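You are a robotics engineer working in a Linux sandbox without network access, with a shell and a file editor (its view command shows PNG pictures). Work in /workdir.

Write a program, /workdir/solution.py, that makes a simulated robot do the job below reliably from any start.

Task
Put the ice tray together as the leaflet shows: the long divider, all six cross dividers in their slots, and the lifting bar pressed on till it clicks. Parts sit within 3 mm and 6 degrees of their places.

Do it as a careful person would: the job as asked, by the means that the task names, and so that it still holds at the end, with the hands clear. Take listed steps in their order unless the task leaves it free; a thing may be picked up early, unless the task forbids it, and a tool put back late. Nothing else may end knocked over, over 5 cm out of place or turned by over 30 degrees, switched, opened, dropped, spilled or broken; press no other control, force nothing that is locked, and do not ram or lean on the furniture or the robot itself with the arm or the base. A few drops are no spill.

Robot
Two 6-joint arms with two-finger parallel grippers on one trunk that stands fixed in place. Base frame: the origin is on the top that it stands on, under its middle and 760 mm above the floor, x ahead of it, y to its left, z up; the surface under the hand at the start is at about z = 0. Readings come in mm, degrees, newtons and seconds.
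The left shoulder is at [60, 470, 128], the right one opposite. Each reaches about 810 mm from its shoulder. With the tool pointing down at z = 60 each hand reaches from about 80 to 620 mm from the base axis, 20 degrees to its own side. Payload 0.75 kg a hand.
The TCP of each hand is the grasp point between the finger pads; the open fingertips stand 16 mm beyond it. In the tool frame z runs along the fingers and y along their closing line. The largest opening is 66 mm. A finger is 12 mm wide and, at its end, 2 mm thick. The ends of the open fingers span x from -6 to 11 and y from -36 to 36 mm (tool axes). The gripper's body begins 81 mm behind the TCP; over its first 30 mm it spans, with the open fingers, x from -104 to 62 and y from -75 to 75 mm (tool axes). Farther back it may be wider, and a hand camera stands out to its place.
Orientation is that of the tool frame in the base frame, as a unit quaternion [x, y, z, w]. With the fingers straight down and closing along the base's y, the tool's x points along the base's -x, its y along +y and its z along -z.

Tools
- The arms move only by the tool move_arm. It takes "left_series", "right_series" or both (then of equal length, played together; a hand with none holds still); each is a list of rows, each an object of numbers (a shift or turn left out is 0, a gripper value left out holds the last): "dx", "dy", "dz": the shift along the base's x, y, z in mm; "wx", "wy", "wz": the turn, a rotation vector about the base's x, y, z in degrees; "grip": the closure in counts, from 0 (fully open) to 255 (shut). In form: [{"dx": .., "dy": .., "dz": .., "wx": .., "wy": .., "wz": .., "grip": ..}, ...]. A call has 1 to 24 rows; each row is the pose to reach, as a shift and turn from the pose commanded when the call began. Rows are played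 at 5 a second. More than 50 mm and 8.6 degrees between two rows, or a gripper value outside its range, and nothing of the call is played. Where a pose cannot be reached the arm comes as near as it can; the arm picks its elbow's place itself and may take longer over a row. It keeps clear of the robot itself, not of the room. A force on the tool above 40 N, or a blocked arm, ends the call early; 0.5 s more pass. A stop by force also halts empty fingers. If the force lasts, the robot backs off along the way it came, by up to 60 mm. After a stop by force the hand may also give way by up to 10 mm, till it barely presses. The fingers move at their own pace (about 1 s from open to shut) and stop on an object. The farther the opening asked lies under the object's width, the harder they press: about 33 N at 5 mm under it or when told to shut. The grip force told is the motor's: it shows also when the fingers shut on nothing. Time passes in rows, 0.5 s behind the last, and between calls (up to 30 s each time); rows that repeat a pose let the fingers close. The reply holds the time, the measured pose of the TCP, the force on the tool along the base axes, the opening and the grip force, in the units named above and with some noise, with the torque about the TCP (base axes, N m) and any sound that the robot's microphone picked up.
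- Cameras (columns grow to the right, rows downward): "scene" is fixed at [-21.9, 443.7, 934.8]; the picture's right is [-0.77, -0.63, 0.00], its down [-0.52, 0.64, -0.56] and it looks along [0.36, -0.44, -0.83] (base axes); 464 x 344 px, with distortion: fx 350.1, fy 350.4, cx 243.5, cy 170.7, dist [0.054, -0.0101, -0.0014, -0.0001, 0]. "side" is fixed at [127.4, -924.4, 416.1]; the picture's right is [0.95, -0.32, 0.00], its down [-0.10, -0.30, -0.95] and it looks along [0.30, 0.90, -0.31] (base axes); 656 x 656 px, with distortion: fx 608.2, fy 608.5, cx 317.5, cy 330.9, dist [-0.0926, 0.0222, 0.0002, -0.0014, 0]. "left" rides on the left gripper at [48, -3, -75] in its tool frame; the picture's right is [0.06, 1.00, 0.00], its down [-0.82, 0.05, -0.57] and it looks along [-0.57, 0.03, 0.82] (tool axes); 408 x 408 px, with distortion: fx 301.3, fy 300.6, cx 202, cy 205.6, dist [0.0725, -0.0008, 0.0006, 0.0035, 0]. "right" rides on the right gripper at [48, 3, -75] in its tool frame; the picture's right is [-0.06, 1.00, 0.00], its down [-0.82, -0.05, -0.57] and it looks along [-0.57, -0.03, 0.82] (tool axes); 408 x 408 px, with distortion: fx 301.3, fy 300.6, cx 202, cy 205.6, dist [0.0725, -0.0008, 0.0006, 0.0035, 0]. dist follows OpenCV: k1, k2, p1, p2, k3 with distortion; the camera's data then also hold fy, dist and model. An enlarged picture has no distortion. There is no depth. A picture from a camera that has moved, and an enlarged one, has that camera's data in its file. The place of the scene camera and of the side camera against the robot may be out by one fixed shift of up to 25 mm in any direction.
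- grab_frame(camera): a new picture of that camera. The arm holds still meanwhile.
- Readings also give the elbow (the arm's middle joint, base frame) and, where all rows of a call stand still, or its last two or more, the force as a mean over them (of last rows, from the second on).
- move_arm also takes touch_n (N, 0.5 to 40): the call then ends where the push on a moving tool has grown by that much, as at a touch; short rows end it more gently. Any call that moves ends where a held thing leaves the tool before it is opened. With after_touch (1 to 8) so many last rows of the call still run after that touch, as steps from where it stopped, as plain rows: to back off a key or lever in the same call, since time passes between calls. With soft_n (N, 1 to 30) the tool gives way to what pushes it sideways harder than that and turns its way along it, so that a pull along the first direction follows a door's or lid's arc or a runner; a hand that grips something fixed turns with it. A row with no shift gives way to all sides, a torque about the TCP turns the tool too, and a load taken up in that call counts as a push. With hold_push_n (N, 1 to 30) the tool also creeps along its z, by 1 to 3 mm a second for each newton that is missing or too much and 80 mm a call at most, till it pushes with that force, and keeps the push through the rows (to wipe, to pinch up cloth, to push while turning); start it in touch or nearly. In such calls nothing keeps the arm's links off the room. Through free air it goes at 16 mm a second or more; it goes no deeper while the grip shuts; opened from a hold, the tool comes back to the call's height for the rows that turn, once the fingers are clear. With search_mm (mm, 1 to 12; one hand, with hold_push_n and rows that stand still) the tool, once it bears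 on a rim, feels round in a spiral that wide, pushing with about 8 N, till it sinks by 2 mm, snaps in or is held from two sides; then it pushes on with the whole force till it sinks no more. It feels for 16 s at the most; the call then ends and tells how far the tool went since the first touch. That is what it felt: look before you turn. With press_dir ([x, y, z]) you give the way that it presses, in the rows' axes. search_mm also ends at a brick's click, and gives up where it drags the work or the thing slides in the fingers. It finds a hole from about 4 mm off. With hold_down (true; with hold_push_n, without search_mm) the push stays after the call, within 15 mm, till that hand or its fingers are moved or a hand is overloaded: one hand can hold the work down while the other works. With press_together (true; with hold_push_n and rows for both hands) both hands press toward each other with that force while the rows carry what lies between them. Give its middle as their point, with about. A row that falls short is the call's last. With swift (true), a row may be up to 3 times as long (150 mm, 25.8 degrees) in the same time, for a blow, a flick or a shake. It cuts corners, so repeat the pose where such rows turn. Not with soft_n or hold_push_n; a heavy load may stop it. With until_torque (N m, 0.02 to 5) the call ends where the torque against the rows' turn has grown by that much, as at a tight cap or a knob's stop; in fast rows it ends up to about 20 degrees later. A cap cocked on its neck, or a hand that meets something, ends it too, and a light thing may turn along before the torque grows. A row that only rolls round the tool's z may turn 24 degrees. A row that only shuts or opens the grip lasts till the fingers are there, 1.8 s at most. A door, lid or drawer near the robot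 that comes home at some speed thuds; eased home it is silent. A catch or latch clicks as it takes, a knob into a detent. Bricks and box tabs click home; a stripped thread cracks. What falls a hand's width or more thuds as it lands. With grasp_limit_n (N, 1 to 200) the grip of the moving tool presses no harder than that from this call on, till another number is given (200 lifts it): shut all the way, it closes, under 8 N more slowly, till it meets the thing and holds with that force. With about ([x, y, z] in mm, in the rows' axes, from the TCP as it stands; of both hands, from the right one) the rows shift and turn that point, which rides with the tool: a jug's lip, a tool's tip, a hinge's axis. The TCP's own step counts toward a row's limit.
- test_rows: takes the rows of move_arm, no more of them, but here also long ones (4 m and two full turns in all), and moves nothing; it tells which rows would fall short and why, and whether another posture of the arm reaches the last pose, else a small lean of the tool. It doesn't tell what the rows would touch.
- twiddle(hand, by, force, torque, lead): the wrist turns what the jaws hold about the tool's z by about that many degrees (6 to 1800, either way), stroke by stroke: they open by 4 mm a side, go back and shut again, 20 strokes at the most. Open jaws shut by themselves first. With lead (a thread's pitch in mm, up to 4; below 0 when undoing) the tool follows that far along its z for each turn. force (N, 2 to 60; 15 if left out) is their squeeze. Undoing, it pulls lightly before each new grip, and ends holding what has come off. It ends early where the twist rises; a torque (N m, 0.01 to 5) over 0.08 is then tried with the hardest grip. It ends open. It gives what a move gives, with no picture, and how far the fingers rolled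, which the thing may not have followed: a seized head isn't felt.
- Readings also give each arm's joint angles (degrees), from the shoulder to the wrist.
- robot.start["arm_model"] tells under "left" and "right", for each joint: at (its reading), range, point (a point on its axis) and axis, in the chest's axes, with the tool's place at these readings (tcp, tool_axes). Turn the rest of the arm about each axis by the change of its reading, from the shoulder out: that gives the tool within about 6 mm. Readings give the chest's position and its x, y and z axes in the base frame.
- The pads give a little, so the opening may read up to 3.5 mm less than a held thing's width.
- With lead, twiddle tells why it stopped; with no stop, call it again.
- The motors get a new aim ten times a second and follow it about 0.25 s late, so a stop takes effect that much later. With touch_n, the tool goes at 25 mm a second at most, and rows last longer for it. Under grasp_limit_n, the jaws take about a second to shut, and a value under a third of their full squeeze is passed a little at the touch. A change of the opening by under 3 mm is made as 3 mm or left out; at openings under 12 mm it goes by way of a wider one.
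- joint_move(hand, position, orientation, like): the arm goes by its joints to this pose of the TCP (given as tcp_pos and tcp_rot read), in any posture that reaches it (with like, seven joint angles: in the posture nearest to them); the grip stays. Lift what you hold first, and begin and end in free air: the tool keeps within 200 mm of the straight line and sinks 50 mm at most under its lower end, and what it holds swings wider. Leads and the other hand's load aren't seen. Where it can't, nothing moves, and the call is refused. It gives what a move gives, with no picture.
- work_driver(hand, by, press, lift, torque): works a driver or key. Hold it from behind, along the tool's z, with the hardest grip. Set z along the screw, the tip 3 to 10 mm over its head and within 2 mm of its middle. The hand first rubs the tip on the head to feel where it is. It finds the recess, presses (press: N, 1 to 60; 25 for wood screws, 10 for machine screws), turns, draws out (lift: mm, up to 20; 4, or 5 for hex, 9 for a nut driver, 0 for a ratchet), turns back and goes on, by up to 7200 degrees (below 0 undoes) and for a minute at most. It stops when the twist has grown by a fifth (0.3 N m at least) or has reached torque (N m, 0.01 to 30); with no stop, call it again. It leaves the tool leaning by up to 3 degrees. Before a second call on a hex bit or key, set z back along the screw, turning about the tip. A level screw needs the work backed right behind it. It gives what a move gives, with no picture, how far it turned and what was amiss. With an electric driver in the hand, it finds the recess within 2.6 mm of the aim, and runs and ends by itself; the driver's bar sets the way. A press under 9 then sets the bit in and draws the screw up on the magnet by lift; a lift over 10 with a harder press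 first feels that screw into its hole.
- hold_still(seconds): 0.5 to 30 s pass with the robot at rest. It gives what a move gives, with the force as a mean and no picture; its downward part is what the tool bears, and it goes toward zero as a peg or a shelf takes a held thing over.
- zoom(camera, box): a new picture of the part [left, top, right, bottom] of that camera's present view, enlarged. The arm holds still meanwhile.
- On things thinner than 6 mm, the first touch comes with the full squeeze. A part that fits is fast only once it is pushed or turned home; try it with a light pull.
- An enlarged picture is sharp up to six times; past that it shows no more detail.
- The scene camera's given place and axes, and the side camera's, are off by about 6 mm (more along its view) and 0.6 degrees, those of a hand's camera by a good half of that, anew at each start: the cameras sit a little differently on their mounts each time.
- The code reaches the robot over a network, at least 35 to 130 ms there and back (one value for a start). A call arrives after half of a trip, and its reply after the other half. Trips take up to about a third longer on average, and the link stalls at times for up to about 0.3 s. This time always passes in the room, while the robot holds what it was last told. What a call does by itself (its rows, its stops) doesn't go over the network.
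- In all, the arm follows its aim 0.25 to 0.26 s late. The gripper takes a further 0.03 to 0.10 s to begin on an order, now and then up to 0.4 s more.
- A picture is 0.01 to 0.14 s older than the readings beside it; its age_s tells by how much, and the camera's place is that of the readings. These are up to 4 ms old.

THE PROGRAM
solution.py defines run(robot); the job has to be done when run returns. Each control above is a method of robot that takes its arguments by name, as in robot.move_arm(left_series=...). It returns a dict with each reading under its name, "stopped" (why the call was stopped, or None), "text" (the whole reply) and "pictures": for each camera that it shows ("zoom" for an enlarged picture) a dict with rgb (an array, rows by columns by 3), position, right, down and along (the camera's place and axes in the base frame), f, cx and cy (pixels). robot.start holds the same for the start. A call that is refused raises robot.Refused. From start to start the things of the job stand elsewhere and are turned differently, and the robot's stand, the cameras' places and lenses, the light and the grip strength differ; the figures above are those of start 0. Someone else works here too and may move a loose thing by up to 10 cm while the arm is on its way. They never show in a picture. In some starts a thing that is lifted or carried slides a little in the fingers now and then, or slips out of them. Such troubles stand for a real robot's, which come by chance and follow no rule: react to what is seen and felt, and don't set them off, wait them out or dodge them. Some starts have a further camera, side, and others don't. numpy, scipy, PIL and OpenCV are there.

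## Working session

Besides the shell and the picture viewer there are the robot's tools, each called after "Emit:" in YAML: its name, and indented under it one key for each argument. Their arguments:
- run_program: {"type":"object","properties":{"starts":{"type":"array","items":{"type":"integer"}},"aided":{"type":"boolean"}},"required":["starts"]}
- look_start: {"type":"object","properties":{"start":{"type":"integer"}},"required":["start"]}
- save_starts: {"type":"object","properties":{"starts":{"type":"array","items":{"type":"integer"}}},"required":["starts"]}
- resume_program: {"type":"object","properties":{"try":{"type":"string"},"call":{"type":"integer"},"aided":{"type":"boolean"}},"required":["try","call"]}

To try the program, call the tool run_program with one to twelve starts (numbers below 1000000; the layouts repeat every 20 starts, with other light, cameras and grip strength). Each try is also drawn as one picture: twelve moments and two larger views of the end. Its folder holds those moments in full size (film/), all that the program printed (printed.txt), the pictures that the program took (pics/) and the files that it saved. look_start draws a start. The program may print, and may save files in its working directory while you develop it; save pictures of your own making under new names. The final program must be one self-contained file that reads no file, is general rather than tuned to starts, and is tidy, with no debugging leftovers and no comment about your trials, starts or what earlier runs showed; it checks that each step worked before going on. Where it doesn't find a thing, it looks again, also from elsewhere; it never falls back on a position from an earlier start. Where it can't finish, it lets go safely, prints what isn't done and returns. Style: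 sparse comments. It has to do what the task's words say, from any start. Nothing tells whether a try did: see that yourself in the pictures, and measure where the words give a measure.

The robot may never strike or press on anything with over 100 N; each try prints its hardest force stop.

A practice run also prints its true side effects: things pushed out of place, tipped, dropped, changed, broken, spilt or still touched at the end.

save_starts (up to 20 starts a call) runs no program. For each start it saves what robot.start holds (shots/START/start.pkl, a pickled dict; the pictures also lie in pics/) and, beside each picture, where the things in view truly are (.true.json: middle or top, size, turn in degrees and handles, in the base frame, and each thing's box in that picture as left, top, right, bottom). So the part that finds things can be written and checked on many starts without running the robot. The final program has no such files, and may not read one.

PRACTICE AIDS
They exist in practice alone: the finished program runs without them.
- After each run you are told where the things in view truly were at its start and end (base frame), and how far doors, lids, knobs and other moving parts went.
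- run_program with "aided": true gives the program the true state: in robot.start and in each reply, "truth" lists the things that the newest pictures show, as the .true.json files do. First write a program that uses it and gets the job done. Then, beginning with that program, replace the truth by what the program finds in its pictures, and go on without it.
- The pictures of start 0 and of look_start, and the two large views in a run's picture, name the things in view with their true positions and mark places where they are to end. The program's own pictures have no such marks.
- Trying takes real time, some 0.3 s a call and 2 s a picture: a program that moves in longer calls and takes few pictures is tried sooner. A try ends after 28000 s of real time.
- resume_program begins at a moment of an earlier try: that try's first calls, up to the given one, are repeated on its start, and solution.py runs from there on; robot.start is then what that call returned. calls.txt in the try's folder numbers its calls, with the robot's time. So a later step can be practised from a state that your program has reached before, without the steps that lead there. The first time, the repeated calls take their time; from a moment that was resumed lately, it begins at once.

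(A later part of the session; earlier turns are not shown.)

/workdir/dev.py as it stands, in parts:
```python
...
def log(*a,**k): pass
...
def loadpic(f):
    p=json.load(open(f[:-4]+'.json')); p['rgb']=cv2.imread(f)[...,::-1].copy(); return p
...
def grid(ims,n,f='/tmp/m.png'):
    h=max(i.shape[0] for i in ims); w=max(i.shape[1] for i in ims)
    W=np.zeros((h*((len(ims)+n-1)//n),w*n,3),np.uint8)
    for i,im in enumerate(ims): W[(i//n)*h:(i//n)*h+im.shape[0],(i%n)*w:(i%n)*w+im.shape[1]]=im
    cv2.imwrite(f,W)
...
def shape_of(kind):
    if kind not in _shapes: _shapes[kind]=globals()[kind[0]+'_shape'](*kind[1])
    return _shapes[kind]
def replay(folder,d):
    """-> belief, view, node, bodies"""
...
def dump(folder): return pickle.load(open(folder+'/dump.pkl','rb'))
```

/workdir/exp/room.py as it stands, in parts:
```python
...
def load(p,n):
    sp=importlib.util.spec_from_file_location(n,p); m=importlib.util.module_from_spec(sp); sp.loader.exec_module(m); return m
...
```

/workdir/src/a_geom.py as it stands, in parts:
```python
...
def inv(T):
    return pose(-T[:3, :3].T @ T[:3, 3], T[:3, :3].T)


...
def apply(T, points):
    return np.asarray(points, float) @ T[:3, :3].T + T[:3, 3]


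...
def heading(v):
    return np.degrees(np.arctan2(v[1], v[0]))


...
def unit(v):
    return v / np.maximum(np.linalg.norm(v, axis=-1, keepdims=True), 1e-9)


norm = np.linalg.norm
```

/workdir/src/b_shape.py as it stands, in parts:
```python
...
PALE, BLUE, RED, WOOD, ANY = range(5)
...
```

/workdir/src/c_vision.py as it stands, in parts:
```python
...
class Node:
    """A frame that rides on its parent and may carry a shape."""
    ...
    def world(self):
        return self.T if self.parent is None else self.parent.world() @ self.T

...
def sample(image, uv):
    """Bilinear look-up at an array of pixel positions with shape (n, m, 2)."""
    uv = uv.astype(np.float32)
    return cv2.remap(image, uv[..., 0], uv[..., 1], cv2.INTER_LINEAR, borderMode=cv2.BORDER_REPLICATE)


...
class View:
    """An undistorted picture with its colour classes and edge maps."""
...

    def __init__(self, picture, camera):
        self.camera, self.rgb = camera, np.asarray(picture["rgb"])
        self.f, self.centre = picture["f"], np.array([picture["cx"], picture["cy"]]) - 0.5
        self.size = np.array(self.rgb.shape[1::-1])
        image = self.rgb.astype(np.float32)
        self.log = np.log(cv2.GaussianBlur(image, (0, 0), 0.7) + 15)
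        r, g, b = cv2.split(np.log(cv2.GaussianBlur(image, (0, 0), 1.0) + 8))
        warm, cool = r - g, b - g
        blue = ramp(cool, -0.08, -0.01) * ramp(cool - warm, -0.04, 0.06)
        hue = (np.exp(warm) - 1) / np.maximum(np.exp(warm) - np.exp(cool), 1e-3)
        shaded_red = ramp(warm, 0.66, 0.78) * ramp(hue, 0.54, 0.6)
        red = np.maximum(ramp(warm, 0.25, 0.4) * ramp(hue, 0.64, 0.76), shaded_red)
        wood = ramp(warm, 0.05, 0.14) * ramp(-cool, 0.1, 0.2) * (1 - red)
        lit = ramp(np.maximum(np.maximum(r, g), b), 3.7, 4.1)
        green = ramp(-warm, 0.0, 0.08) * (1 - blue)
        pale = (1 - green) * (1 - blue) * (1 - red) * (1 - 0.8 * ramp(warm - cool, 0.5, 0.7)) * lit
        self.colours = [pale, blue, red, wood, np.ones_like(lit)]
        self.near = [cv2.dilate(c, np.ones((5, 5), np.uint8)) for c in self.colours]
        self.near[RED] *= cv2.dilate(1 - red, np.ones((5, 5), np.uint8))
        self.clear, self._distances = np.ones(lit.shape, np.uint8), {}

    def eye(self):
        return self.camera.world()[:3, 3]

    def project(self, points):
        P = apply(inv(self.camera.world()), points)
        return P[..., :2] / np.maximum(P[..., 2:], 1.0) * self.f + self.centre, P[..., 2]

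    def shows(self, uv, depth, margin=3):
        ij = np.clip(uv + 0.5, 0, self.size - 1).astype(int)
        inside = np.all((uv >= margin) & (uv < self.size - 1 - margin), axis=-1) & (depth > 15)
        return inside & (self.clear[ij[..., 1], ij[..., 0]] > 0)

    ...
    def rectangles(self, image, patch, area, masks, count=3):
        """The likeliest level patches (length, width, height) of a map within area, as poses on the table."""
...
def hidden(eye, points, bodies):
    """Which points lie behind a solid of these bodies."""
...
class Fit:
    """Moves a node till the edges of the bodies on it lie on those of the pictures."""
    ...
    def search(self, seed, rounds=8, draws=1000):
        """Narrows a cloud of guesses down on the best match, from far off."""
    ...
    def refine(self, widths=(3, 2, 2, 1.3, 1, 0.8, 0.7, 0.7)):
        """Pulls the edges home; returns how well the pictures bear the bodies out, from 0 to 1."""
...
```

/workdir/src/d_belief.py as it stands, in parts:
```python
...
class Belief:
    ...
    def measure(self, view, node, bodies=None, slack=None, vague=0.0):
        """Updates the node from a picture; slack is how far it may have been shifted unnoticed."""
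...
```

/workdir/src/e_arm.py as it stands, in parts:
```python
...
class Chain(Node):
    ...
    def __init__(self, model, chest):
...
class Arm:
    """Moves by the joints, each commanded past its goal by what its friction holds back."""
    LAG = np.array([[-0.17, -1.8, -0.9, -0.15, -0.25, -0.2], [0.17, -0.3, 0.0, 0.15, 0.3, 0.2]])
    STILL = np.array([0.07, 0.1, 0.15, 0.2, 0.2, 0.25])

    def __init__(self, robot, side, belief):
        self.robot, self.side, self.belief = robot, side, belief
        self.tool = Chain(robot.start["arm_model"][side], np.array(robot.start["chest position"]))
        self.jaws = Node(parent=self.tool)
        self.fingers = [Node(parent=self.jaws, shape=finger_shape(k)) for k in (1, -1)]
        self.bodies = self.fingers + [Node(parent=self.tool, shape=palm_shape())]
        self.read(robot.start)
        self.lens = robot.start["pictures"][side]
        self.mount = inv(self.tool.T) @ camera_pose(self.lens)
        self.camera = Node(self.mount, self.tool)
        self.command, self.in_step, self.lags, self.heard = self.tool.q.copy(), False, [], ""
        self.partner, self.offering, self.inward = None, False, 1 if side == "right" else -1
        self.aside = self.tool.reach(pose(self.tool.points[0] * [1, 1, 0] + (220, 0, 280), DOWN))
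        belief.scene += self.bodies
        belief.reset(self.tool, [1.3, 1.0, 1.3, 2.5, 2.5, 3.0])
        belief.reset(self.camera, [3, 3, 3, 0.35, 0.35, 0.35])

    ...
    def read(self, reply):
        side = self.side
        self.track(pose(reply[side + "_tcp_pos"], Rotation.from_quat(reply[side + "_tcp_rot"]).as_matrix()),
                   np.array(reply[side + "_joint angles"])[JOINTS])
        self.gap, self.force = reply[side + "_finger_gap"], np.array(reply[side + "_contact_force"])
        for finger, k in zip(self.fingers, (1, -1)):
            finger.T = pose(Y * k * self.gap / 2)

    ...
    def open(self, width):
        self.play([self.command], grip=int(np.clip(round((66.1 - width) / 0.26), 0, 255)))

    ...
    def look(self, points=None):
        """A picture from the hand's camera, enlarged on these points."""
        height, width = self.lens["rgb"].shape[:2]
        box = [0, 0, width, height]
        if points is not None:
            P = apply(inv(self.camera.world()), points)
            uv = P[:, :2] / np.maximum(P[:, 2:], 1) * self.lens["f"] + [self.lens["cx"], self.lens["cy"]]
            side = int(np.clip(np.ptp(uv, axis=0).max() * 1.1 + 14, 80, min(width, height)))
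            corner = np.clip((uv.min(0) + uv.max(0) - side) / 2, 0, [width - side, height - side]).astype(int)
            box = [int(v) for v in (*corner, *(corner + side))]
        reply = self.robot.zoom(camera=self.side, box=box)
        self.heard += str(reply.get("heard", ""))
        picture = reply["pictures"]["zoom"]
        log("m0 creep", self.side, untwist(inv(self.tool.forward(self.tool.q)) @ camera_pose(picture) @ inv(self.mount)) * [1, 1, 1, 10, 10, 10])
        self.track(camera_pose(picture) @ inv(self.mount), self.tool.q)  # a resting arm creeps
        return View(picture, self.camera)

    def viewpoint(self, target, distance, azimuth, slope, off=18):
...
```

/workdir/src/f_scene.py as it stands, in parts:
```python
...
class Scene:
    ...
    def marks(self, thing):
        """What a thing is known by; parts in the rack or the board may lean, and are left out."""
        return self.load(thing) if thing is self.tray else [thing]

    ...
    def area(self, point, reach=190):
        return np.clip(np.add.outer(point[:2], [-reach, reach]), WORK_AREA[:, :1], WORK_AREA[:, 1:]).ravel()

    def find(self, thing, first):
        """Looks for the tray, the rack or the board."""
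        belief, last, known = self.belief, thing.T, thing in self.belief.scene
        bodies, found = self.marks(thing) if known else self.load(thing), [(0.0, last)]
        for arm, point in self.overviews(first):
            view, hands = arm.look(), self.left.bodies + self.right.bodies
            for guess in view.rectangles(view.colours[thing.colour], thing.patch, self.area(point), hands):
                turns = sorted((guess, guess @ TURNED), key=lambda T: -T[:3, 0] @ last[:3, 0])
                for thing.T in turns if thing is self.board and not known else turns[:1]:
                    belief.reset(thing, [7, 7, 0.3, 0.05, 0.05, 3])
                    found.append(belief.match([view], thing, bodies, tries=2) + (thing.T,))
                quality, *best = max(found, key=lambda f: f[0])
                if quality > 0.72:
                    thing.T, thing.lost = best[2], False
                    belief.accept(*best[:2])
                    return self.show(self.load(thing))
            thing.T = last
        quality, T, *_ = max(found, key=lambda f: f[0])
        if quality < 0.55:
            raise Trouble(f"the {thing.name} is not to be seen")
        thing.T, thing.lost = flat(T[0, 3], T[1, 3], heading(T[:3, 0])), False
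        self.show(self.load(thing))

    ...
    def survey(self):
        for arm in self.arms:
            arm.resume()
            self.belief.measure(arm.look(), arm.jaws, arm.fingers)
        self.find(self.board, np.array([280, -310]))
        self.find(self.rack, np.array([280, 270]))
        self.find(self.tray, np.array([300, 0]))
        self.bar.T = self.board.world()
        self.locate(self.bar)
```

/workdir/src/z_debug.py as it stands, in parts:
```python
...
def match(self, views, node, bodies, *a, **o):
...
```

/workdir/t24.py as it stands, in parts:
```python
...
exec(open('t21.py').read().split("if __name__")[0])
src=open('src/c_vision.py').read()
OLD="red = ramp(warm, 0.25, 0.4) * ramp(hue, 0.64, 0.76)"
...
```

```bash
cd /workdir && cat > exp/cast.py <<'E'
import sys,os
exec(open('/workdir/dev.py').read())
from multiprocessing import Pool
def one(folder):
    D=dump(folder); L=[l for l in open(folder+'/log.txt')]
    cam={}
    import re
    for l in L:
        m=re.search(r'\] m(\d+) ([LRF]) ',l)
        if m: cam[int(m[1])]=m[2]
    files=sorted(glob.glob(folder+'/pics/*_zoom.png'),key=lambda f:int(f.split('/')[-1].split('_')[0]))
    out={}
    for c in 'LR':
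        S={k:[] for k in ('blue','rim','finger','table','wood','first_finger','first_all','first_table')}
        for name,key in (('cross','blue'),('tray','rim'),('rack','wood'),('board','wood'),('','finger')):
            ds=[d for d in D if cam.get(d['n'])==c and d['q']>0.44 and (d['name'].startswith(name) if name else d['name']=='')]
            for d in ds[::max(1,len(ds)//8)]:
                p=loadpic(files[d['call']]); rgb=cv2.GaussianBlur(p['rgb'].astype(np.float32),(0,0),1)
                v=View.__new__(View); v.camera=Node(d['camera']); v.f=p['f']; v.centre=np.array([p['cx'],p['cy']])-.5; v.size=np.array(rgb.shape[1::-1]); v.clear=np.ones(rgb.shape[:2],np.uint8)
                scene=[Node(d['found']@inv(d['node'])@T if rides else T,None,shape_of(k)) for k,T,rides,own in d['scene']]
                def col(P,test=True):
                    uv,z=v.project(P); ok=v.shows(uv,z)
                    if test: ok[ok]=~hidden(v.eye(),P[ok],scene)
                    if ok.sum()<8: return None
                    return np.median(np.log(sample(rgb,uv[ok][None])[0]+8),0)
                F=d['found']
                if key=='blue':
                    sk=shape_of(('cross',())).skin; sk=sk[(unit(apply(inv(F),v.eye())-sk[:,:3])*sk[:,4:]).sum(1)>.25]
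                    S['blue'].append(col(apply(F,sk[:,:3])))
                if key=='rim':
                    S['rim'].append(col(apply(F,np.array([(x,y,4.5) for x in np.arange(-110,111,5) for y in np.arange(-40,41,5)]))))
                    S['table'].append(col(apply(F,np.array([(x,y,0) for x in np.arange(-110,111,10) for y in (-120,-100,100,120)]))))
                if key=='wood':
                    S['wood'].append(col(apply(F,np.array([(x,y,10.5) for x in np.arange(-110,111,5) for y in (-52,52)]))))
                # fingers
                fp=[]
                for (k,T,r,o),n in zip(d['scene'],scene):
                    if k[0]=='finger' and norm(T[:3,3]-v.eye())<110:
                        s=k[1][0]
                        fp.append(apply(n.world(),np.array([(3.2+x*(5+.225*(16-z)),s*(1+.17*(16-z)),z) for z in range(-30,8,2) for x in (0.6,0.9)])))
                if fp:
                    f=col(np.vstack(fp),False)
                    S['finger'].append(f)
                    if key=='finger':
                        S['first_finger'].append(f); S['first_all'].append(np.log(rgb+8).reshape(-1,3).mean(0))
        out[c]={k:np.array([x for x in v if x is not None]).reshape(-1,3) for k,v in S.items()}
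    return folder,out
if __name__=='__main__':
    fs={}
    for f in sorted(glob.glob('/workdir/runs/0[3-5]*/dump.pkl')): fs[f.split('start')[1].split('/')[0]]=os.path.dirname(f)
    with Pool(2) as p: R=p.map(one,list(fs.values()))
    pickle.dump(R,open('/tmp/cast.pkl','wb')); print(len(R))
E
time OMP_NUM_THREADS=1 python3 exp/cast.py
```

```text
75
real	0m57.741s
user	1m36.001s
sys	0m5.110s
```

```bash
cd /workdir && cat > /tmp/c2.py <<'E'
import pickle,numpy as np
np.set_printoptions(precision=2,suppress=True,linewidth=200)
R=pickle.load(open('/tmp/cast.pkl','rb'))
keys=('blue','rim','wood','table','finger','first_finger','first_all')
rows=[];names=[];sp=[]
for f,o in R:
    for c in 'LR':
        r=[];s=[]
        for k in keys:
            a=o[c][k]
            if len(a): ch=np.c_[a[:,0]-a[:,1],a[:,2]-a[:,1],a[:,1]]; r.append(np.median(ch,0)); s.append(ch.std(0))
            else: r.append([np.nan]*3); s.append([np.nan]*3)
        rows.append(r); sp.append(s); names.append(f.split('/')[-1]+c)
A=np.array(rows); sp=np.array(sp)
for i,k in enumerate(keys): print(k,'mean',np.nanmean(A[:,i],0),'sd',np.nanstd(A[:,i],0),'min',np.nanmin(A[:,i],0),'max',np.nanmax(A[:,i],0),'within',np.nanmedian(sp[:,i],0),np.isfinite(A[:,i,0]).sum())
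for j in np.argsort(-(A[:,1,0]-A[:,1,1]))[:10]: print(names[j],*A[j,:,:2])
print()
for j in np.argsort((A[:,1,0]-A[:,1,1]))[:5]: print(names[j],*A[j,:,:2])
for t in (0,1,2):
  for i,k in enumerate(keys):
    ok=np.isfinite(A[:,t,0]*A[:,i,0])
    if i!=t: print(keys[t],'from',k,'sd',A[ok,t,:2].std(0),'-> diff sd',(A[ok,t,:2]-A[ok,i,:2]).std(0),'slope',np.array([np.polyfit(A[ok,i,c],A[ok,t,c],1)[0] for c in (0,1)]),'corr',np.array([np.corrcoef(A[ok,i,c],A[ok,t,c])[0,1] for c in (0,1)]))
E
python3 /tmp/c2.py
```

```text
blue mean [-0.26  0.09  4.49] sd [0.07 0.04 0.34] min [-0.45 -0.04  3.72] max [-0.06  0.21  5.22] within [0.04 0.02 0.2 ] 144
rim mean [ 0.08 -0.13  4.93] sd [0.04 0.04 0.14] min [-0.04 -0.24  4.42] max [ 0.21 -0.    5.35] within [0.04 0.05 0.15] 150
wood mean [ 0.25 -0.37  5.02] sd [0.05 0.09 0.13] min [ 0.1  -0.63  4.58] max [ 0.37 -0.18  5.26] within [0.03 0.07 0.09] 150
table mean [-0.21 -0.19  4.69] sd [0.05 0.03 0.15] min [-0.37 -0.28  4.21] max [-0.01 -0.09  5.07] within [0.04 0.02 0.11] 150
finger mean [ 0.12 -0.27  3.54] sd [0.04 0.07 0.19] min [-0.03 -0.41  2.82] max [ 0.26 -0.07  3.93] within [0.04 0.08 0.17] 150
first_finger mean [ 0.11 -0.23  3.68] sd [0.04 0.04 0.21] min [-0.06 -0.37  2.92] max [ 0.24 -0.11  4.23] within [0. 0. 0.] 150
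first_all mean [ 0.04 -0.29  4.53] sd [0.04 0.05 0.15] min [-0.11 -0.4   3.96] max [ 0.19 -0.17  4.82] within [0. 0. 0.] 150
043_start0L [nan nan] [ 0.17 -0.24] [ 0.32 -0.54] [-0.26 -0.22] [ 0.13 -0.25] [ 0.12 -0.21] [ 0.05 -0.27]
053_start206R [-0.06 -0.04] [ 0.21 -0.19] [ 0.35 -0.36] [-0.01 -0.24] [ 0.26 -0.41] [ 0.24 -0.32] [ 0.19 -0.4 ]
031_start76R [-0.29  0.06] [ 0.13 -0.22] [ 0.32 -0.56] [-0.17 -0.24] [ 0.16 -0.33] [ 0.14 -0.28] [ 0.07 -0.38]
038_start105R [-0.28  0.1 ] [ 0.16 -0.19] [ 0.35 -0.54] [-0.13 -0.23] [ 0.17 -0.35] [ 0.2  -0.26] [ 0.09 -0.35]
039_start118R [-0.28  0.1 ] [ 0.16 -0.19] [ 0.36 -0.58] [-0.1  -0.23] [ 0.21 -0.37] [ 0.19 -0.27] [ 0.12 -0.33]
039_start113L [-0.22  0.08] [ 0.13 -0.21] [ 0.26 -0.39] [-0.24 -0.23] [ 0.11 -0.23] [ 0.12 -0.23] [ 0.06 -0.4 ]
039_start116R [-0.35  0.12] [ 0.11 -0.21] [ 0.29 -0.51] [-0.17 -0.24] [ 0.12 -0.32] [ 0.13 -0.25] [ 0.05 -0.3 ]
044_start142L [-0.07 -0.  ] [ 0.16 -0.16] [ 0.3  -0.34] [-0.13 -0.27] [ 0.21 -0.27] [ 0.21 -0.27] [ 0.14 -0.31]
039_start107R [-0.2   0.02] [ 0.14 -0.17] [ 0.33 -0.46] [-0.13 -0.21] [ 0.19 -0.36] [ 0.17 -0.28] [ 0.09 -0.34]
039_start116L [-0.24  0.11] [ 0.12 -0.19] [ 0.26 -0.4 ] [-0.24 -0.26] [ 0.12 -0.28] [ 0.11 -0.23] [ 0.07 -0.37]

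043_start9R [nan nan] [ 0.01 -0.  ] [ 0.23 -0.31] [-0.28 -0.1 ] [ 0.05 -0.21] [ 0.02 -0.14] [-0.09 -0.2 ]
049_start187L [-0.45  0.19] [-0.02 -0.05] [ 0.16 -0.27] [-0.37 -0.14] [-0.   -0.13] [-0.06 -0.14] [-0.08 -0.27]
039_start117L [-0.41  0.17] [-0.04 -0.07] [ 0.1 -0.2] [-0.28 -0.14] [-0.03 -0.16] [-0.03 -0.16] [-0.05 -0.19]
044_start137R [-0.38  0.13] [-0.01 -0.07] [ 0.16 -0.28] [-0.22 -0.16] [ 0.04 -0.28] [ 0.03 -0.22] [-0.04 -0.27]
044_start149L [-0.26  0.1 ] [ 0.01 -0.06] [ 0.13 -0.21] [-0.24 -0.16] [ 0.04 -0.18] [ 0.03 -0.19] [ 0.01 -0.32]
blue from rim sd [0.07 0.04] -> diff sd [0.06 0.04] slope [0.69 0.45] corr [0.37 0.39]
blue from wood sd [0.07 0.04] -> diff sd [0.08 0.09] slope [0.21 0.05] corr [0.15 0.11]
blue from table sd [0.07 0.04] -> diff sd [0.07 0.04] slope [0.47 0.53] corr [0.35 0.42]
blue from finger sd [0.07 0.04] -> diff sd [0.06 0.07] slope [0.6  0.19] corr [0.39 0.3 ]
blue from first_finger sd [0.07 0.04] -> diff sd [0.06 0.05] slope [0.59 0.41] corr [0.39 0.41]
blue from first_all sd [0.07 0.04] -> diff sd [0.06 0.05] slope [0.73 0.34] corr [0.45 0.35]
rim from blue sd [0.04 0.04] -> diff sd [0.06 0.04] slope [0.2  0.34] corr [0.37 0.39]
rim from wood sd [0.04 0.04] -> diff sd [0.03 0.08] slope [0.54 0.21] corr [0.72 0.49]
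rim from table sd [0.04 0.04] -> diff sd [0.04 0.03] slope [0.39 0.79] corr [0.53 0.69]
rim from finger sd [0.04 0.04] -> diff sd [0.03 0.07] slope [0.64 0.21] corr [0.76 0.36]
rim from first_finger sd [0.04 0.04] -> diff sd [0.03 0.04] slope [0.65 0.45] corr [0.79 0.49]
rim from first_all sd [0.04 0.04] -> diff sd [0.03 0.04] slope [0.68 0.51] corr [0.78 0.59]
wood from blue sd [0.05 0.09] -> diff sd [0.08 0.09] slope [0.11 0.23] corr [0.15 0.11]
wood from rim sd [0.05 0.09] -> diff sd [0.03 0.08] slope [0.96 1.1 ] corr [0.72 0.49]
wood from table sd [0.05 0.09] -> diff sd [0.05 0.09] slope [0.57 0.93] corr [0.57 0.36]
wood from finger sd [0.05 0.09] -> diff sd [0.03 0.07] slope [0.89 0.79] corr [0.8  0.61]
wood from first_finger sd [0.05 0.09] -> diff sd [0.03 0.08] slope [0.83 0.96] corr [0.75 0.46]
wood from first_all sd [0.05 0.09] -> diff sd [0.04 0.09] slope [0.67 0.42] corr [0.57 0.21]
```

```bash
cd /workdir && cat > exp/cast2.py <<'E'
import sys,os
exec(open('/workdir/dev.py').read())
np.set_printoptions(precision=3)
R=pickle.load(open('/tmp/cast.pkl','rb'))
T=[];F={};names=[];ims=[]
for folder,o in R:
    D=dump(folder)
    files=sorted(glob.glob(folder+'/pics/*_zoom.png'),key=lambda f:int(f.split('/')[-1].split('_')[0]))
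    for c,d in zip('LR',[d for d in D if d['name']==''][:2]):
        r=[]
        for k in ('blue','rim','wood','table'):
            a=o[c][k]; r.append(np.median(np.c_[a[:,0]-a[:,1],a[:,2]-a[:,1]],0) if len(a) else [np.nan]*2)
        T.append(r); names.append(folder.split('/')[-1]+c)
        v=View(loadpic(files[d['call']]),Node(d['camera']))
        fingers=[(k,d['found']@inv(d['node'])@W) for k,W,rides,own in d['scene'] if own]
        P=np.vstack([apply(W,np.linspace((3.2,2*k[1][0],8),(3.8,9*k[1][0],-30),40)) for k,W in fingers])
        uv,z=v.project(P); ok=v.shows(uv,z)
        def ch(x): return np.array([x[0]-x[1],x[2]-x[1]])
        F.setdefault('log15',[]).append(ch(np.median(sample(v.log,uv[ok][None])[0],0)))
        F.setdefault('log15mean',[]).append(ch(np.mean(sample(v.log,uv[ok][None])[0],0)))
        s=sample(v.log,uv[ok][None])[0]
        F.setdefault('medch',[]).append(np.median(ch(s.T),1))
        F.setdefault('raw',[]).append(ch(np.log(sample(v.rgb,uv[ok][None])[0].mean(0))))
        F.setdefault('all',[]).append(ch(v.log.reshape(-1,3).mean(0)))
        F.setdefault('allmed',[]).append(np.median(ch(v.log.reshape(-1,3).T),1))
        if len(ims)<6:
            im=v.rgb[...,::-1].copy()
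            for p in uv[ok]: cv2.circle(im,tuple(p.round().astype(int)),1,(0,255,0),-1)
            ims.append(im)
grid(ims,3)
T=np.array(T); dev=T-np.nanmean(T,0); cast=np.nanmean(dev,1)
print('cast sd',cast.std(0))
F={k:np.array(v) for k,v in F.items()}; F['mix']=(F['medch']+F['all'])/2
j=names.index('053_start206R')
for k,f in F.items():
    print(k,'mean',f.mean(0),'sd',f.std(0),'slope',np.array([np.polyfit(f[:,c],cast[:,c],1)[0] for c in (0,1)]),'corr',np.array([np.corrcoef(f[:,c],cast[:,c])[0,1] for c in (0,1)]),'206',f[j]-f.mean(0),cast[j])
E
time OMP_NUM_THREADS=1 python3 exp/cast2.py
```

```text
cast sd [0.038 0.04 ]
log15 mean [ 0.096 -0.195] sd [0.042 0.033] slope [0.718 0.813] corr [0.779 0.67 ] 206 [ 0.158 -0.129] [ 0.157 -0.058]
log15mean mean [ 0.071 -0.184] sd [0.038 0.031] slope [0.784 0.826] corr [0.78  0.641] 206 [ 0.175 -0.154] [ 0.157 -0.058]
medch mean [ 0.083 -0.188] sd [0.037 0.031] slope [0.908 0.803] corr [0.863 0.633] 206 [ 0.175 -0.155] [ 0.157 -0.058]
raw mean [ 0.082 -0.249] sd [0.061 0.063] slope [0.412 0.359] corr [0.656 0.565] 206 [ 0.229 -0.198] [ 0.157 -0.058]
all mean [ 0.03  -0.253] sd [0.039 0.04 ] slope [0.696 0.493] corr [0.707 0.495] 206 [ 0.141 -0.104] [ 0.157 -0.058]
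allmed mean [ 0.042 -0.182] sd [0.05 0.03] slope [0.524 1.077] corr [0.679 0.807] 206 [ 0.166 -0.113] [ 0.157 -0.058]
mix mean [ 0.056 -0.221] sd [0.036 0.032] slope [0.895 0.774] corr [0.83  0.621] 206 [ 0.158 -0.13 ] [ 0.157 -0.058]
real	0m6.976s
user	0m6.508s
sys	0m0.375s
```

View /tmp/m.png

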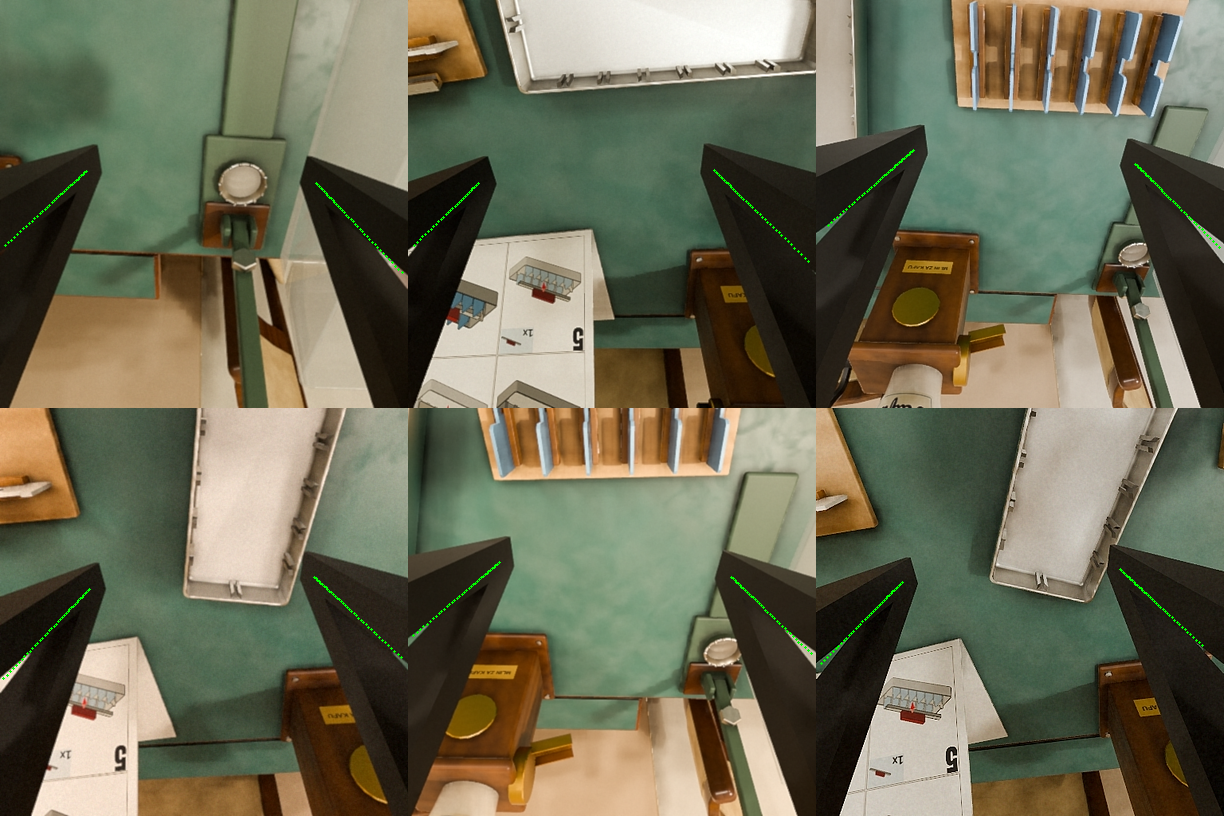

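```bash
cd /workdir && rm -rf old/src_053 && cp -r src old/src_053 && python3 - <<'E'
import re
p='src/c_vision.py'; s=open(p).read()
s=s.replace("def __init__(self, picture, camera):\n        self.camera, self.rgb","def __init__(self, picture, camera, cast=np.zeros(3)):\n        self.camera, self.rgb")
s=s.replace("r, g, b = cv2.split(np.log(cv2.GaussianBlur(image, (0, 0), 1.0) + 8))","r, g, b = cv2.split(np.log(cv2.GaussianBlur(image, (0, 0), 1.0) + 8) - np.float32(cast))")
open(p,'w').write(s)
p='src/e_arm.py'; s=open(p).read()
s=s.replace("        self.camera = Node(self.mount, self.tool)\n","        self.camera, self.cast = Node(self.mount, self.tool), np.zeros(3)\n")
s=s.replace("""        return View(picture, self.camera)
""","""        return View(picture, self.camera, self.cast)

    def calibrate(self):
        \"\"\"Learns from a picture of the fingers how the camera sits, and its colour cast.\"\"\"
        view = self.look()
        self.belief.measure(view, self.jaws, self.fingers)
        lines = [apply(finger.world(), np.linspace((3, 2 * k, 10), (3, 6 * k, -15), 40))
                 for finger, k in zip(self.fingers, (1, -1))]
        tones = sample(view.log, view.project(np.vstack(lines))[0][None])[0]
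        self.cast = (np.median(tones - tones[:, 1:2], axis=0) - self.FINGER_TINT) * [0.8, 0, 0.6]
""")
s=s.replace("""    STILL = np.array([0.07, 0.1, 0.15, 0.2, 0.2, 0.25])
""","""    STILL = np.array([0.07, 0.1, 0.15, 0.2, 0.2, 0.25])
    FINGER_TINT = np.array([0.08, 0, -0.19])
""")
open(p,'w').write(s)
p='src/f_scene.py'; s=open(p).read()
s=s.replace("            self.belief.measure(arm.look(), arm.jaws, arm.fingers)\n","            arm.calibrate()\n")
open(p,'w').write(s)
E
cat > exp/cast3.py <<'E'
import sys,os,re
exec(open('/workdir/dev.py').read())
from multiprocessing import Pool
np.set_printoptions(precision=3)
def tint(folder,D,files):
    out={}
    for c,d in zip('LR',[d for d in D if d['name']==''][:2]):
        v=View(loadpic(files[d['call']]),Node(d['camera']))
        fingers=[(k,d['found']@inv(d['node'])@W) for k,W,rides,own in d['scene'] if own]
        P=np.vstack([apply(W,np.linspace((3,2*k[1][0],10),(3,6*k[1][0],-15),40)) for k,W in fingers])
        t=sample(v.log,v.project(P)[0][None])[0]
        out[c]=np.median(t-t[:,1:2],axis=0)
    return out
def one(folder):
    D=dump(folder); cam={}
    for l in open(folder+'/log.txt'):
        m=re.search(r'\] m(\d+) ([LRF]) ',l)
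        if m: cam[int(m[1])]=m[2]
    files=sorted(glob.glob(folder+'/pics/*_zoom.png'),key=lambda f:int(f.split('/')[-1].split('_')[0]))
    t=tint(folder,D,files); res=[]
    for c in 'LR':
        cast=(t[c]-Arm.FINGER_TINT)*[0.8,0,0.6]; r={}
        for name in ('cross','tray','rack','board','long','lifting'):
            ds=[d for d in D if cam.get(d['n'])==c and d['q']>0.4 and d['name'].startswith(name) and len(d['views'])==1]
            qs=[]
            for d in ds[::max(1,len(ds)//(10 if name=='cross' else 4))]:
                q=[]
                for k in (np.zeros(3),cast):
                    view=View(loadpic(files[d['call']]),Node(d['camera']),k)
                    node=Node(d['found']); scene=[];bodies=[]
                    for kind,T,rides,own in d['scene']:
                        n=Node(inv(d['node'])@T,node,shape_of(kind)) if rides else Node(T,None,shape_of(kind))
                        scene.append(n)
                        if own: bodies.append(n)
                    q.append(Fit([view],node,bodies,scene,np.diag([1]*3+[.1]*3)).refine((1,0.7)))
                qs.append(q)
            r[name]=np.array(qs).reshape(-1,2)
        res.append((folder.split('/')[-1]+c,t[c],r))
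    return res
if __name__=='__main__':
    R=pickle.load(open('/tmp/cast.pkl','rb'))
    with Pool(2) as p: out=sum(p.map(one,[f for f,_ in R]),[])
    pickle.dump(out,open('/tmp/cast3.pkl','wb'))
    print('tint',np.mean([o[1] for o in out],0),np.std([o[1] for o in out],0))
    for name in ('cross','tray','rack','board','long','lifting'):
        m=np.array([o[2][name].mean(0) for o in out if len(o[2][name])>1]); a=np.vstack([o[2][name] for o in out]); nm=[o[0] for o in out if len(o[2][name])>1]
        print(name,len(a),'mean',a.mean(0),'p1',np.percentile(a,1,axis=0),'p5',np.percentile(a,5,axis=0),'<.6',(a<.6).sum(0),'worst cams',np.sort(m,0)[:3].T.round(2).tolist())
        d=m[:,1]-m[:,0]; print('   worse',[(nm[j],m[j].round(2).tolist()) for j in np.argsort(d)[:3]],'\n   better',[(nm[j],m[j].round(2).tolist()) for j in np.argsort(-d)[:3]])
E
time OMP_NUM_THREADS=1 python3 exp/cast3.py
```

```text
tint [ 0.085  0.    -0.188] [0.036 0.    0.032]
cross 1660 mean [0.897 0.899] p1 [0.53  0.608] p5 [0.764 0.774] <.6 [25 17] worst cams [[0.59, 0.72, 0.74], [0.74, 0.77, 0.78]]
   worse [('037_start101L', [0.95, 0.93]), ('049_start187R', [0.83, 0.81]), ('044_start141L', [0.87, 0.85])] 
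   better [('053_start206R', [0.59, 0.85]), ('044_start142L', [0.79, 0.84]), ('039_start107R', [0.74, 0.77])]
tray 704 mean [0.857 0.858] p1 [0.621 0.645] p5 [0.742 0.745] <.6 [6 5] worst cams [[0.68, 0.73, 0.74], [0.73, 0.74, 0.74]]
   worse [('044_start156L', [0.89, 0.89]), ('037_start106L', [0.88, 0.88]), ('051_start211R', [0.88, 0.87])] 
   better [('053_start206R', [0.68, 0.78]), ('039_start117L', [0.86, 0.88]), ('044_start142L', [0.8, 0.81])]
rack 366 mean [0.915 0.915] p1 [0.604 0.607] p5 [0.803 0.806] <.6 [4 4] worst cams [[0.78, 0.8, 0.8], [0.78, 0.8, 0.81]]
   worse [('039_start115R', [0.81, 0.81]), ('044_start137L', [0.83, 0.83]), ('052_start215L', [0.83, 0.83])] 
   better [('039_start117L', [0.92, 0.93]), ('039_start117R', [0.93, 0.94]), ('044_start142L', [0.87, 0.88])]
board 360 mean [0.835 0.836] p1 [0.453 0.456] p5 [0.493 0.496] <.6 [41 42] worst cams [[0.69, 0.74, 0.76], [0.69, 0.74, 0.76]]
   worse [('049_start219R', [0.76, 0.76]), ('039_start118R', [0.82, 0.82]), ('034_start84R', [0.8, 0.79])] 
   better [('044_start137R', [0.81, 0.83]), ('044_start158R', [0.79, 0.8]), ('053_start206R', [0.78, 0.79])]
long 736 mean [0.87 0.87] p1 [0.472 0.471] p5 [0.651 0.662] <.6 [30 30] worst cams [[0.71, 0.75, 0.76], [0.71, 0.75, 0.75]]
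   worse [('044_start143R', [0.84, 0.83]), ('034_start89R', [0.93, 0.92]), ('039_start110R', [0.9, 0.89])] 
   better [('039_start117L', [0.86, 0.9]), ('033_start81R', [0.81, 0.84]), ('037_start109R', [0.87, 0.89])]
lifting 690 mean [0.847 0.848] p1 [0.571 0.573] p5 [0.649 0.657] <.6 [16 12] worst cams [[0.68, 0.69, 0.7], [0.69, 0.69, 0.7]]
   worse [('049_start187L', [0.82, 0.8]), ('031_start76R', [0.85, 0.83]), ('034_start84R', [0.76, 0.75])] 
   better [('038_start105R', [0.82, 0.84]), ('044_start142L', [0.68, 0.7]), ('035_start96R', [0.89, 0.91])]
real	5m39.248s
user	10m5.518s
sys	0m12.169s
```

```bash
cd /workdir && cat > /tmp/r.py <<'E'
exec(open('/workdir/dev.py').read())
folder='/workdir/runs/053_start206'; D=dump(folder)
files=sorted(glob.glob(folder+'/pics/*_zoom.png'),key=lambda f:int(f.split('/')[-1].split('_')[0]))
t=[o[1] for o in pickle.load(open('/tmp/cast3.pkl','rb')) if o[0]=='053_start206R'][0]; cast=(t-Arm.FINGER_TINT)*[.8,0,.6]; print(np.round(cast*100))
ims=[]
for n in (492,495,498):
    d=[d for d in D if d['n']==n][0]
    for k in (np.zeros(3),cast):
        v=View(loadpic(files[d['call']]),Node(d['camera']),k)
        print(n,[(T[:2,3],heading(T[:3,0]).round()) for T in v.rectangles(v.colours[PALE],(243,99,34),(90,470,-150,220),[])])
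        ims.append((np.dstack([v.colours[BLUE],v.colours[PALE],v.colours[WOOD]])*255).astype(np.uint8))
grid(ims,2)
for n in (488,490):
    d=[d for d in D if d['n']==n][0]
    for k in (np.zeros(3),cast):
        b,view,node,bodies=replay(folder,d); view=View(loadpic(files[d['call']]),Node(d['camera']),k)
        print(n,b.match([view],node,bodies)[0].round(2))
E
python3 /tmp/r.py
```

```text
[ 15.   0. -11.]
492 [(array([226., 110.]), np.float64(70.0)), (array([138.,  70.]), np.float64(155.0)), (array([202., 118.]), np.float64(65.0))]
492 [(array([ 454., -134.]), np.float64(145.0)), (array([466., -82.]), np.float64(25.0)), (array([ 418., -110.]), np.float64(145.0))]
495 [(array([410., 218.]), np.float64(75.0)), (array([394., 190.]), np.float64(70.0)), (array([102., 138.]), np.float64(70.0))]
495 [(array([246.,  34.]), np.float64(160.0)), (array([206.,  46.]), np.float64(160.0)), (array([ 470., -110.]), np.float64(145.0))]
498 [(array([190., 102.]), np.float64(70.0)), (array([198., 126.]), np.float64(70.0)), (array([194., 114.]), np.float64(45.0))]
498 [(array([ 278., -150.]), np.float64(135.0)), (array([ 274., -150.]), np.float64(160.0)), (array([ 306., -150.]), np.float64(140.0))]
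488 0.49
488 0.89
490 0.45
490 0.79
```

View /tmp/m.png

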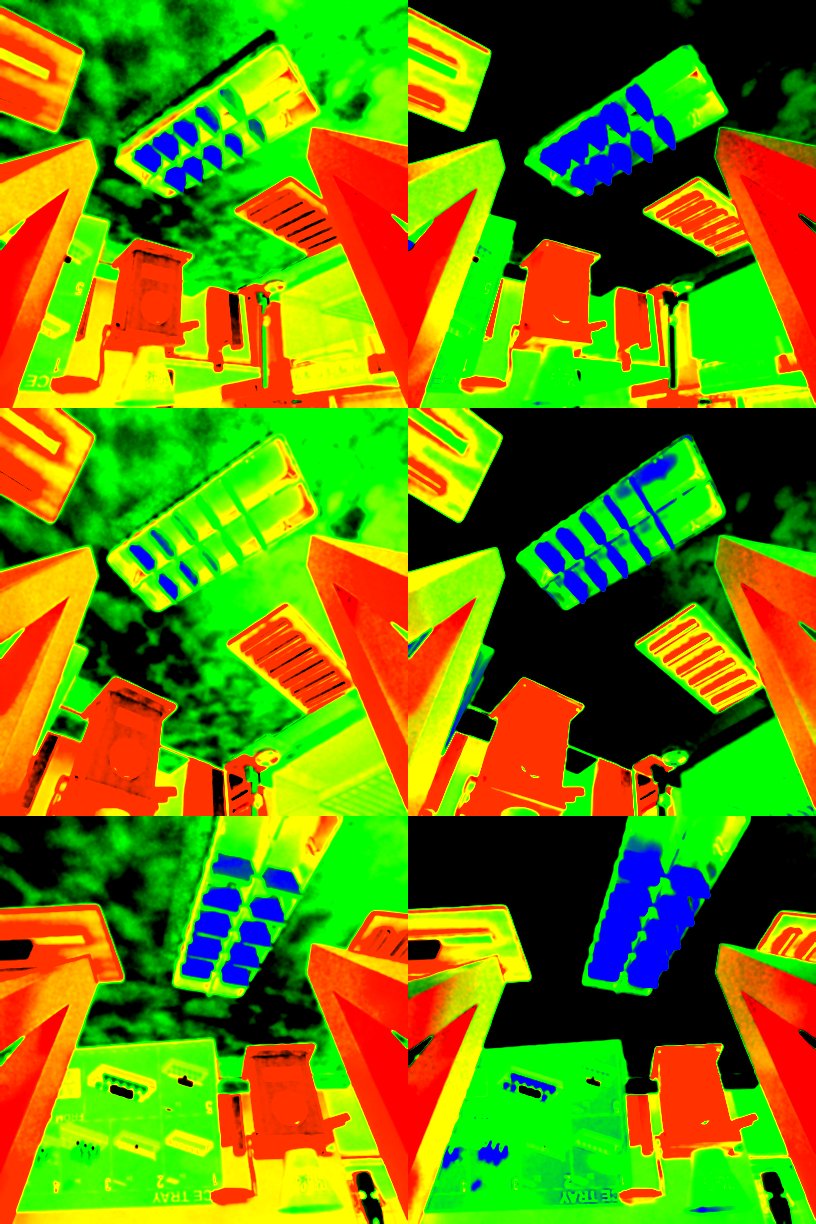

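```bash
cd /workdir && python3 - <<'E'
p='src/f_scene.py'; s=open(p).read()
s=s.replace("""            for guess in view.rectangles(view.colours[thing.colour], thing.patch, self.area(point), hands):
""","""            coloured = sum(view.colours[c] for c in {mark.colour for mark in self.marks(thing)})
            for guess in view.rectangles(coloured, thing.patch, self.area(point), hands):
""")
open(p,'w').write(s)
s=open('/tmp/r.py').read().replace("v.rectangles(v.colours[PALE]","v.rectangles(v.colours[PALE]+v.colours[BLUE]").split("for n in (488")[0]
open('/tmp/r.py','w').write(s)
E
python3 /tmp/r.py; grep -v '^\[.*\] m[0-9]' runs/053_start208/log.txt | grep -v '\] grasp\|\] error\|distance' | cut -c1-170 | sed -n '28,135p'
```

```text
[ 15.   0. -11.]
492 [(array([254.,  30.]), np.float64(165.0)), (array([222., 110.]), np.float64(65.0)), (array([278.,  54.]), np.float64(110.0))]
492 [(array([246.,  34.]), np.float64(160.0)), (array([222.,  42.]), np.float64(160.0)), (array([270.,  26.]), np.float64(160.0))]
495 [(array([254.,  34.]), np.float64(160.0)), (array([410., 218.]), np.float64(75.0)), (array([270.,  54.]), np.float64(145.0))]
495 [(array([246.,  34.]), np.float64(160.0)), (array([222.,  42.]), np.float64(160.0)), (array([270.,  26.]), np.float64(160.0))]
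498 [(array([254.,  34.]), np.float64(160.0)), (array([262.,  10.]), np.float64(175.0)), (array([294.,  18.]), np.float64(160.0))]
498 [(array([250.,  30.]), np.float64(160.0)), (array([274.,  22.]), np.float64(160.0)), (array([226.,  38.]), np.float64(160.0))]
[107 168.6] at grasp [-0.9  0.1 -0.1  2.6 -0.2  0.1]
[109 170.9] gap 2.2 3.0
[112 173.6] in hand [-1.   0.3  0.9  0.3  0.8  0.2]
[112 173.6] > insert cross divider 6
[139 206.8] > release cross divider 6
[144 213.0] seated (True, array([ 0.4, -0.3,  0.2,  0. , -0.2, -0. ]))
[144 213.0] way out cross divider 5 -9.7 []
[144 213.0] > pick cross divider 5
[154 229.2] at grasp [-0.3  0.5 -0.9  0.2 -0.1  0.1]
[156 231.1] gap 1.7 3.0
[159 233.9] in hand [-0.6 -0.1  0.2 -0.2  0.7  0.1]
[159 233.9] INJECT wedge cross divider 5 -5 -25
[164 244.3] TROUBLE wedged on purpose
[164 244.3] > withdraw
[167 249.8] > recover 
[168 249.8] > find rack 
[177 264.6] > locate cross divider 5
[185 279.4] inspect [-0.09, 0.29, 0.3] (array([311.3, 199.9,  29.9]), array([-0.1, -0.3, 10. ]))
[191 297.6] inspect [0.23, 0.89, 0.63, 0.89, 0.63, 0.63, 0.89, 0.9, 0.63] (array([305.1, 200.1,  23.5]), array([  0.5, -10. ,  -0.1]))
[191 297.6] way out cross divider 5 -4.7 []
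[191 297.6] > pick cross divider 5
[202 321.5] sink 6 [-0.1  0.2 -5.6] [-2.6  2.   0.5]
[203 322.5] sink 4 [ 0.3  0.2 -4.2] [ 1.9 -1.4 -0.1]
[204 323.4] sink 2 [ 0.2  0.6 -2.5] [-0.9  1.2 -0.2]
[205 324.4] sink 0 [-0.5 -0.4 -0. ] [-0.7  1.3  0.7]
[206 325.6] sink -1.5 [-0.5 -0.5 -0. ] [ 1.  -0.9  0.8]
[207 326.6] sink -3 [-0.3 -0.3  3. ] [0.  0.3 1.2]
[207 326.6] at grasp [-0.3 -0.3  3.   0.  -0.2  0.1]
[209 329.0] gap 53.5 47.7
[209 329.0] TROUBLE the left hand did not get the grip it meant
[209 329.0] > withdraw
[212 336.5] > recover 
[213 336.5] > find rack 
[216 341.0] > locate cross divider 5
[224 357.3] inspect [0.07, 0.29, 0.28] (array([309.8, 198.5,  28. ]), array([-0.2, -0.7, 10. ]))
[230 377.4] inspect [0.39, 0.89, 0.63, 0.89, 0.62, 0.64, 0.89, 0.89, 0.64] (array([304.8, 198.7,  23.6]), array([  0.5, -10. ,  -0.1]))
[230 377.4] way out cross divider 5 -4.7 []
[230 377.4] > pick cross divider 5
[240 400.4] sink 6 [-0.4  0.7 -6.5] [ 0.8 -0.9 -1. ]
[241 401.4] sink 4 [-0.9  0.3 -4.5] [ 0.9 -1.5  1.9]
[242 402.4] sink 2 [-0.5  0.2 -2.2] [-1.2  1.5  0.4]
[243 403.4] sink 0 [-0.9  0.6 -0.3] [0.3 0.  1.2]
[244 404.4] sink -1.5 [ 0.7 -0.   0.3] [ 1.  -1.4 -0.8]
[245 405.4] sink -3 [ 0.3 -0.6  2.9] [-0.2 -1.   0.9]
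[245 405.4] at grasp [ 0.3 -0.6  2.9  0.2 -0.1 -0.1]
[247 407.9] gap 53.5 47.7
[247 407.9] TROUBLE the left hand did not get the grip it meant
[247 407.9] > withdraw
[250 415.4] > recover 
[251 415.4] > find rack 
[254 419.9] > locate cross divider 5
[262 434.2] inspect [0.1, 0.3, 0.26] (array([310. , 196.3,  28.1]), array([-0.3, -0.6, 10. ]))
[268 454.5] inspect [0.79, 0.9, 0.64, 0.9, 0.64, 0.64, 0.9, 0.9, 0.64] (array([305.1, 196.3,  23.5]), array([  0.6, -10. ,  -0.1]))
[268 454.5] way out cross divider 5 -4.4 []
[268 454.5] > pick cross divider 5
[278 473.2] sink 6 [ 0.4  0.1 -5.9] [-2.1  3.   0.6]
[279 474.2] sink 4 [ 0.3  0.3 -4.1] [-1.3  2.3  0.6]
[280 475.2] sink 2 [ 0.4  0.4 -4. ] [ 0.7 -1.6  0.7]
[281 476.2] sink 0 [ 0.3  0.4 -0. ] [ 0.5 -0.5  1.5]
[282 477.2] sink -1.5 [0.4 0.6 0.2] [ 0.7 -1.6  1.3]
[283 478.2] sink -3 [-0.   0.2  3.1] [-0.5 -0.7  1.3]
[283 478.2] at grasp [-0.   0.2  3.1  0.2 -0.1 -0. ]
[285 480.7] gap 53.5 47.7
[285 480.7] TROUBLE the left hand did not get the grip it meant
[285 480.7] > withdraw
[288 490.5] > recover 
[289 490.5] > find rack 
[292 495.0] > locate cross divider 5
[300 510.7] inspect [0.05, 0.29, 0.26] (array([309.8, 194. ,  27.3]), array([-0.4, -0.5, 10. ]))
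[306 530.4] inspect [0.11, 0.89, 0.64, 0.89, 0.64, 0.64, 0.89, 0.89, 0.64] (array([305. , 194.4,  23.7]), array([  0.6, -10. ,  -0.1]))
[306 530.4] way out cross divider 5 -4.3 []
[306 530.4] > pick cross divider 5
[317 552.9] sink 6 [-0.1  0.1 -6.3] [-1.3  0.8 -1. ]
[318 553.9] sink 4 [-0.2 -0.3 -3.7] [ 0.6 -0.6  1.7]
[319 554.9] sink 2 [-0.2 -0.6 -1.9] [-1.4  1.2  1.3]
[320 555.9] sink 0 [ 0.5  0.5 -1. ] [-0.2  0.8  1. ]
[321 556.9] sink -1.5 [-0.   0.   1.7] [ 1.1 -1.4  1.6]
[322 557.9] sink -3 [0.1 0.3 2.3] [ 2.5 -2.3 -0.2]
[322 557.9] at grasp [ 0.1  0.3  2.3 -0.1  0.  -0. ]
[324 560.4] gap 53.5 47.7
[324 560.4] TROUBLE the left hand did not get the grip it meant
[324 560.4] > withdraw
[327 569.5] > recover 
[328 569.5] > find rack 
[331 573.9] > locate cross divider 5
[339 588.6] inspect [-0.04, 0.29, 0.25] (array([310. , 191.2,  28. ]), array([-0.3, -0.6, 10. ]))
[345 609.3] inspect [0.27, 0.91, 0.65, 0.91, 0.66, 0.65, 0.91, 0.91, 0.65] (array([305.1, 191.4,  23.4]), array([  0.5, -10. ,  -0.1]))
[345 609.3] way out cross divider 5 -2.7 []
[345 609.3] way out cross divider 4 -9.7 []
[345 609.3] way out cross divider 3 -9.8 []
[345 609.3] way out cross divider 2 -9.2 []
[345 609.3] way out cross divider 1 -7.8 []
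[345 609.3] way out cross divider 4 -9.7 []
[345 609.3] > pick cross divider 4
[355 633.4] at grasp [-0.6  0.2 -0.3  0.   0.1 -0.2]
[357 635.4] gap 2.2 3.0
[360 638.1] in hand [-0.7  0.   1.   0.2  0.5  0.1]
[360 638.1] > insert cross divider 4
[375 658.7] > release cross divider 4
[380 664.7] seated (True, array([ 0.6, -0. ,  0.3,  0.1, -0.1,  0.2]))
[380 664.7] way out cross divider 3 -9.8 []
[380 664.7] > pick cross divider 3
[390 679.9] at grasp [ 0.2  0.3 -0.2  0.  -0.1  0.1]
[392 681.9] gap 1.7 3.0
[395 684.6] in hand [-0.5  0.2  0.4  0.3  0.5  0.2]
[395 684.6] INJECT wedge cross divider 3 4 14
[402 696.0] TROUBLE wedged on purpose
[402 696.0] > withdraw
```

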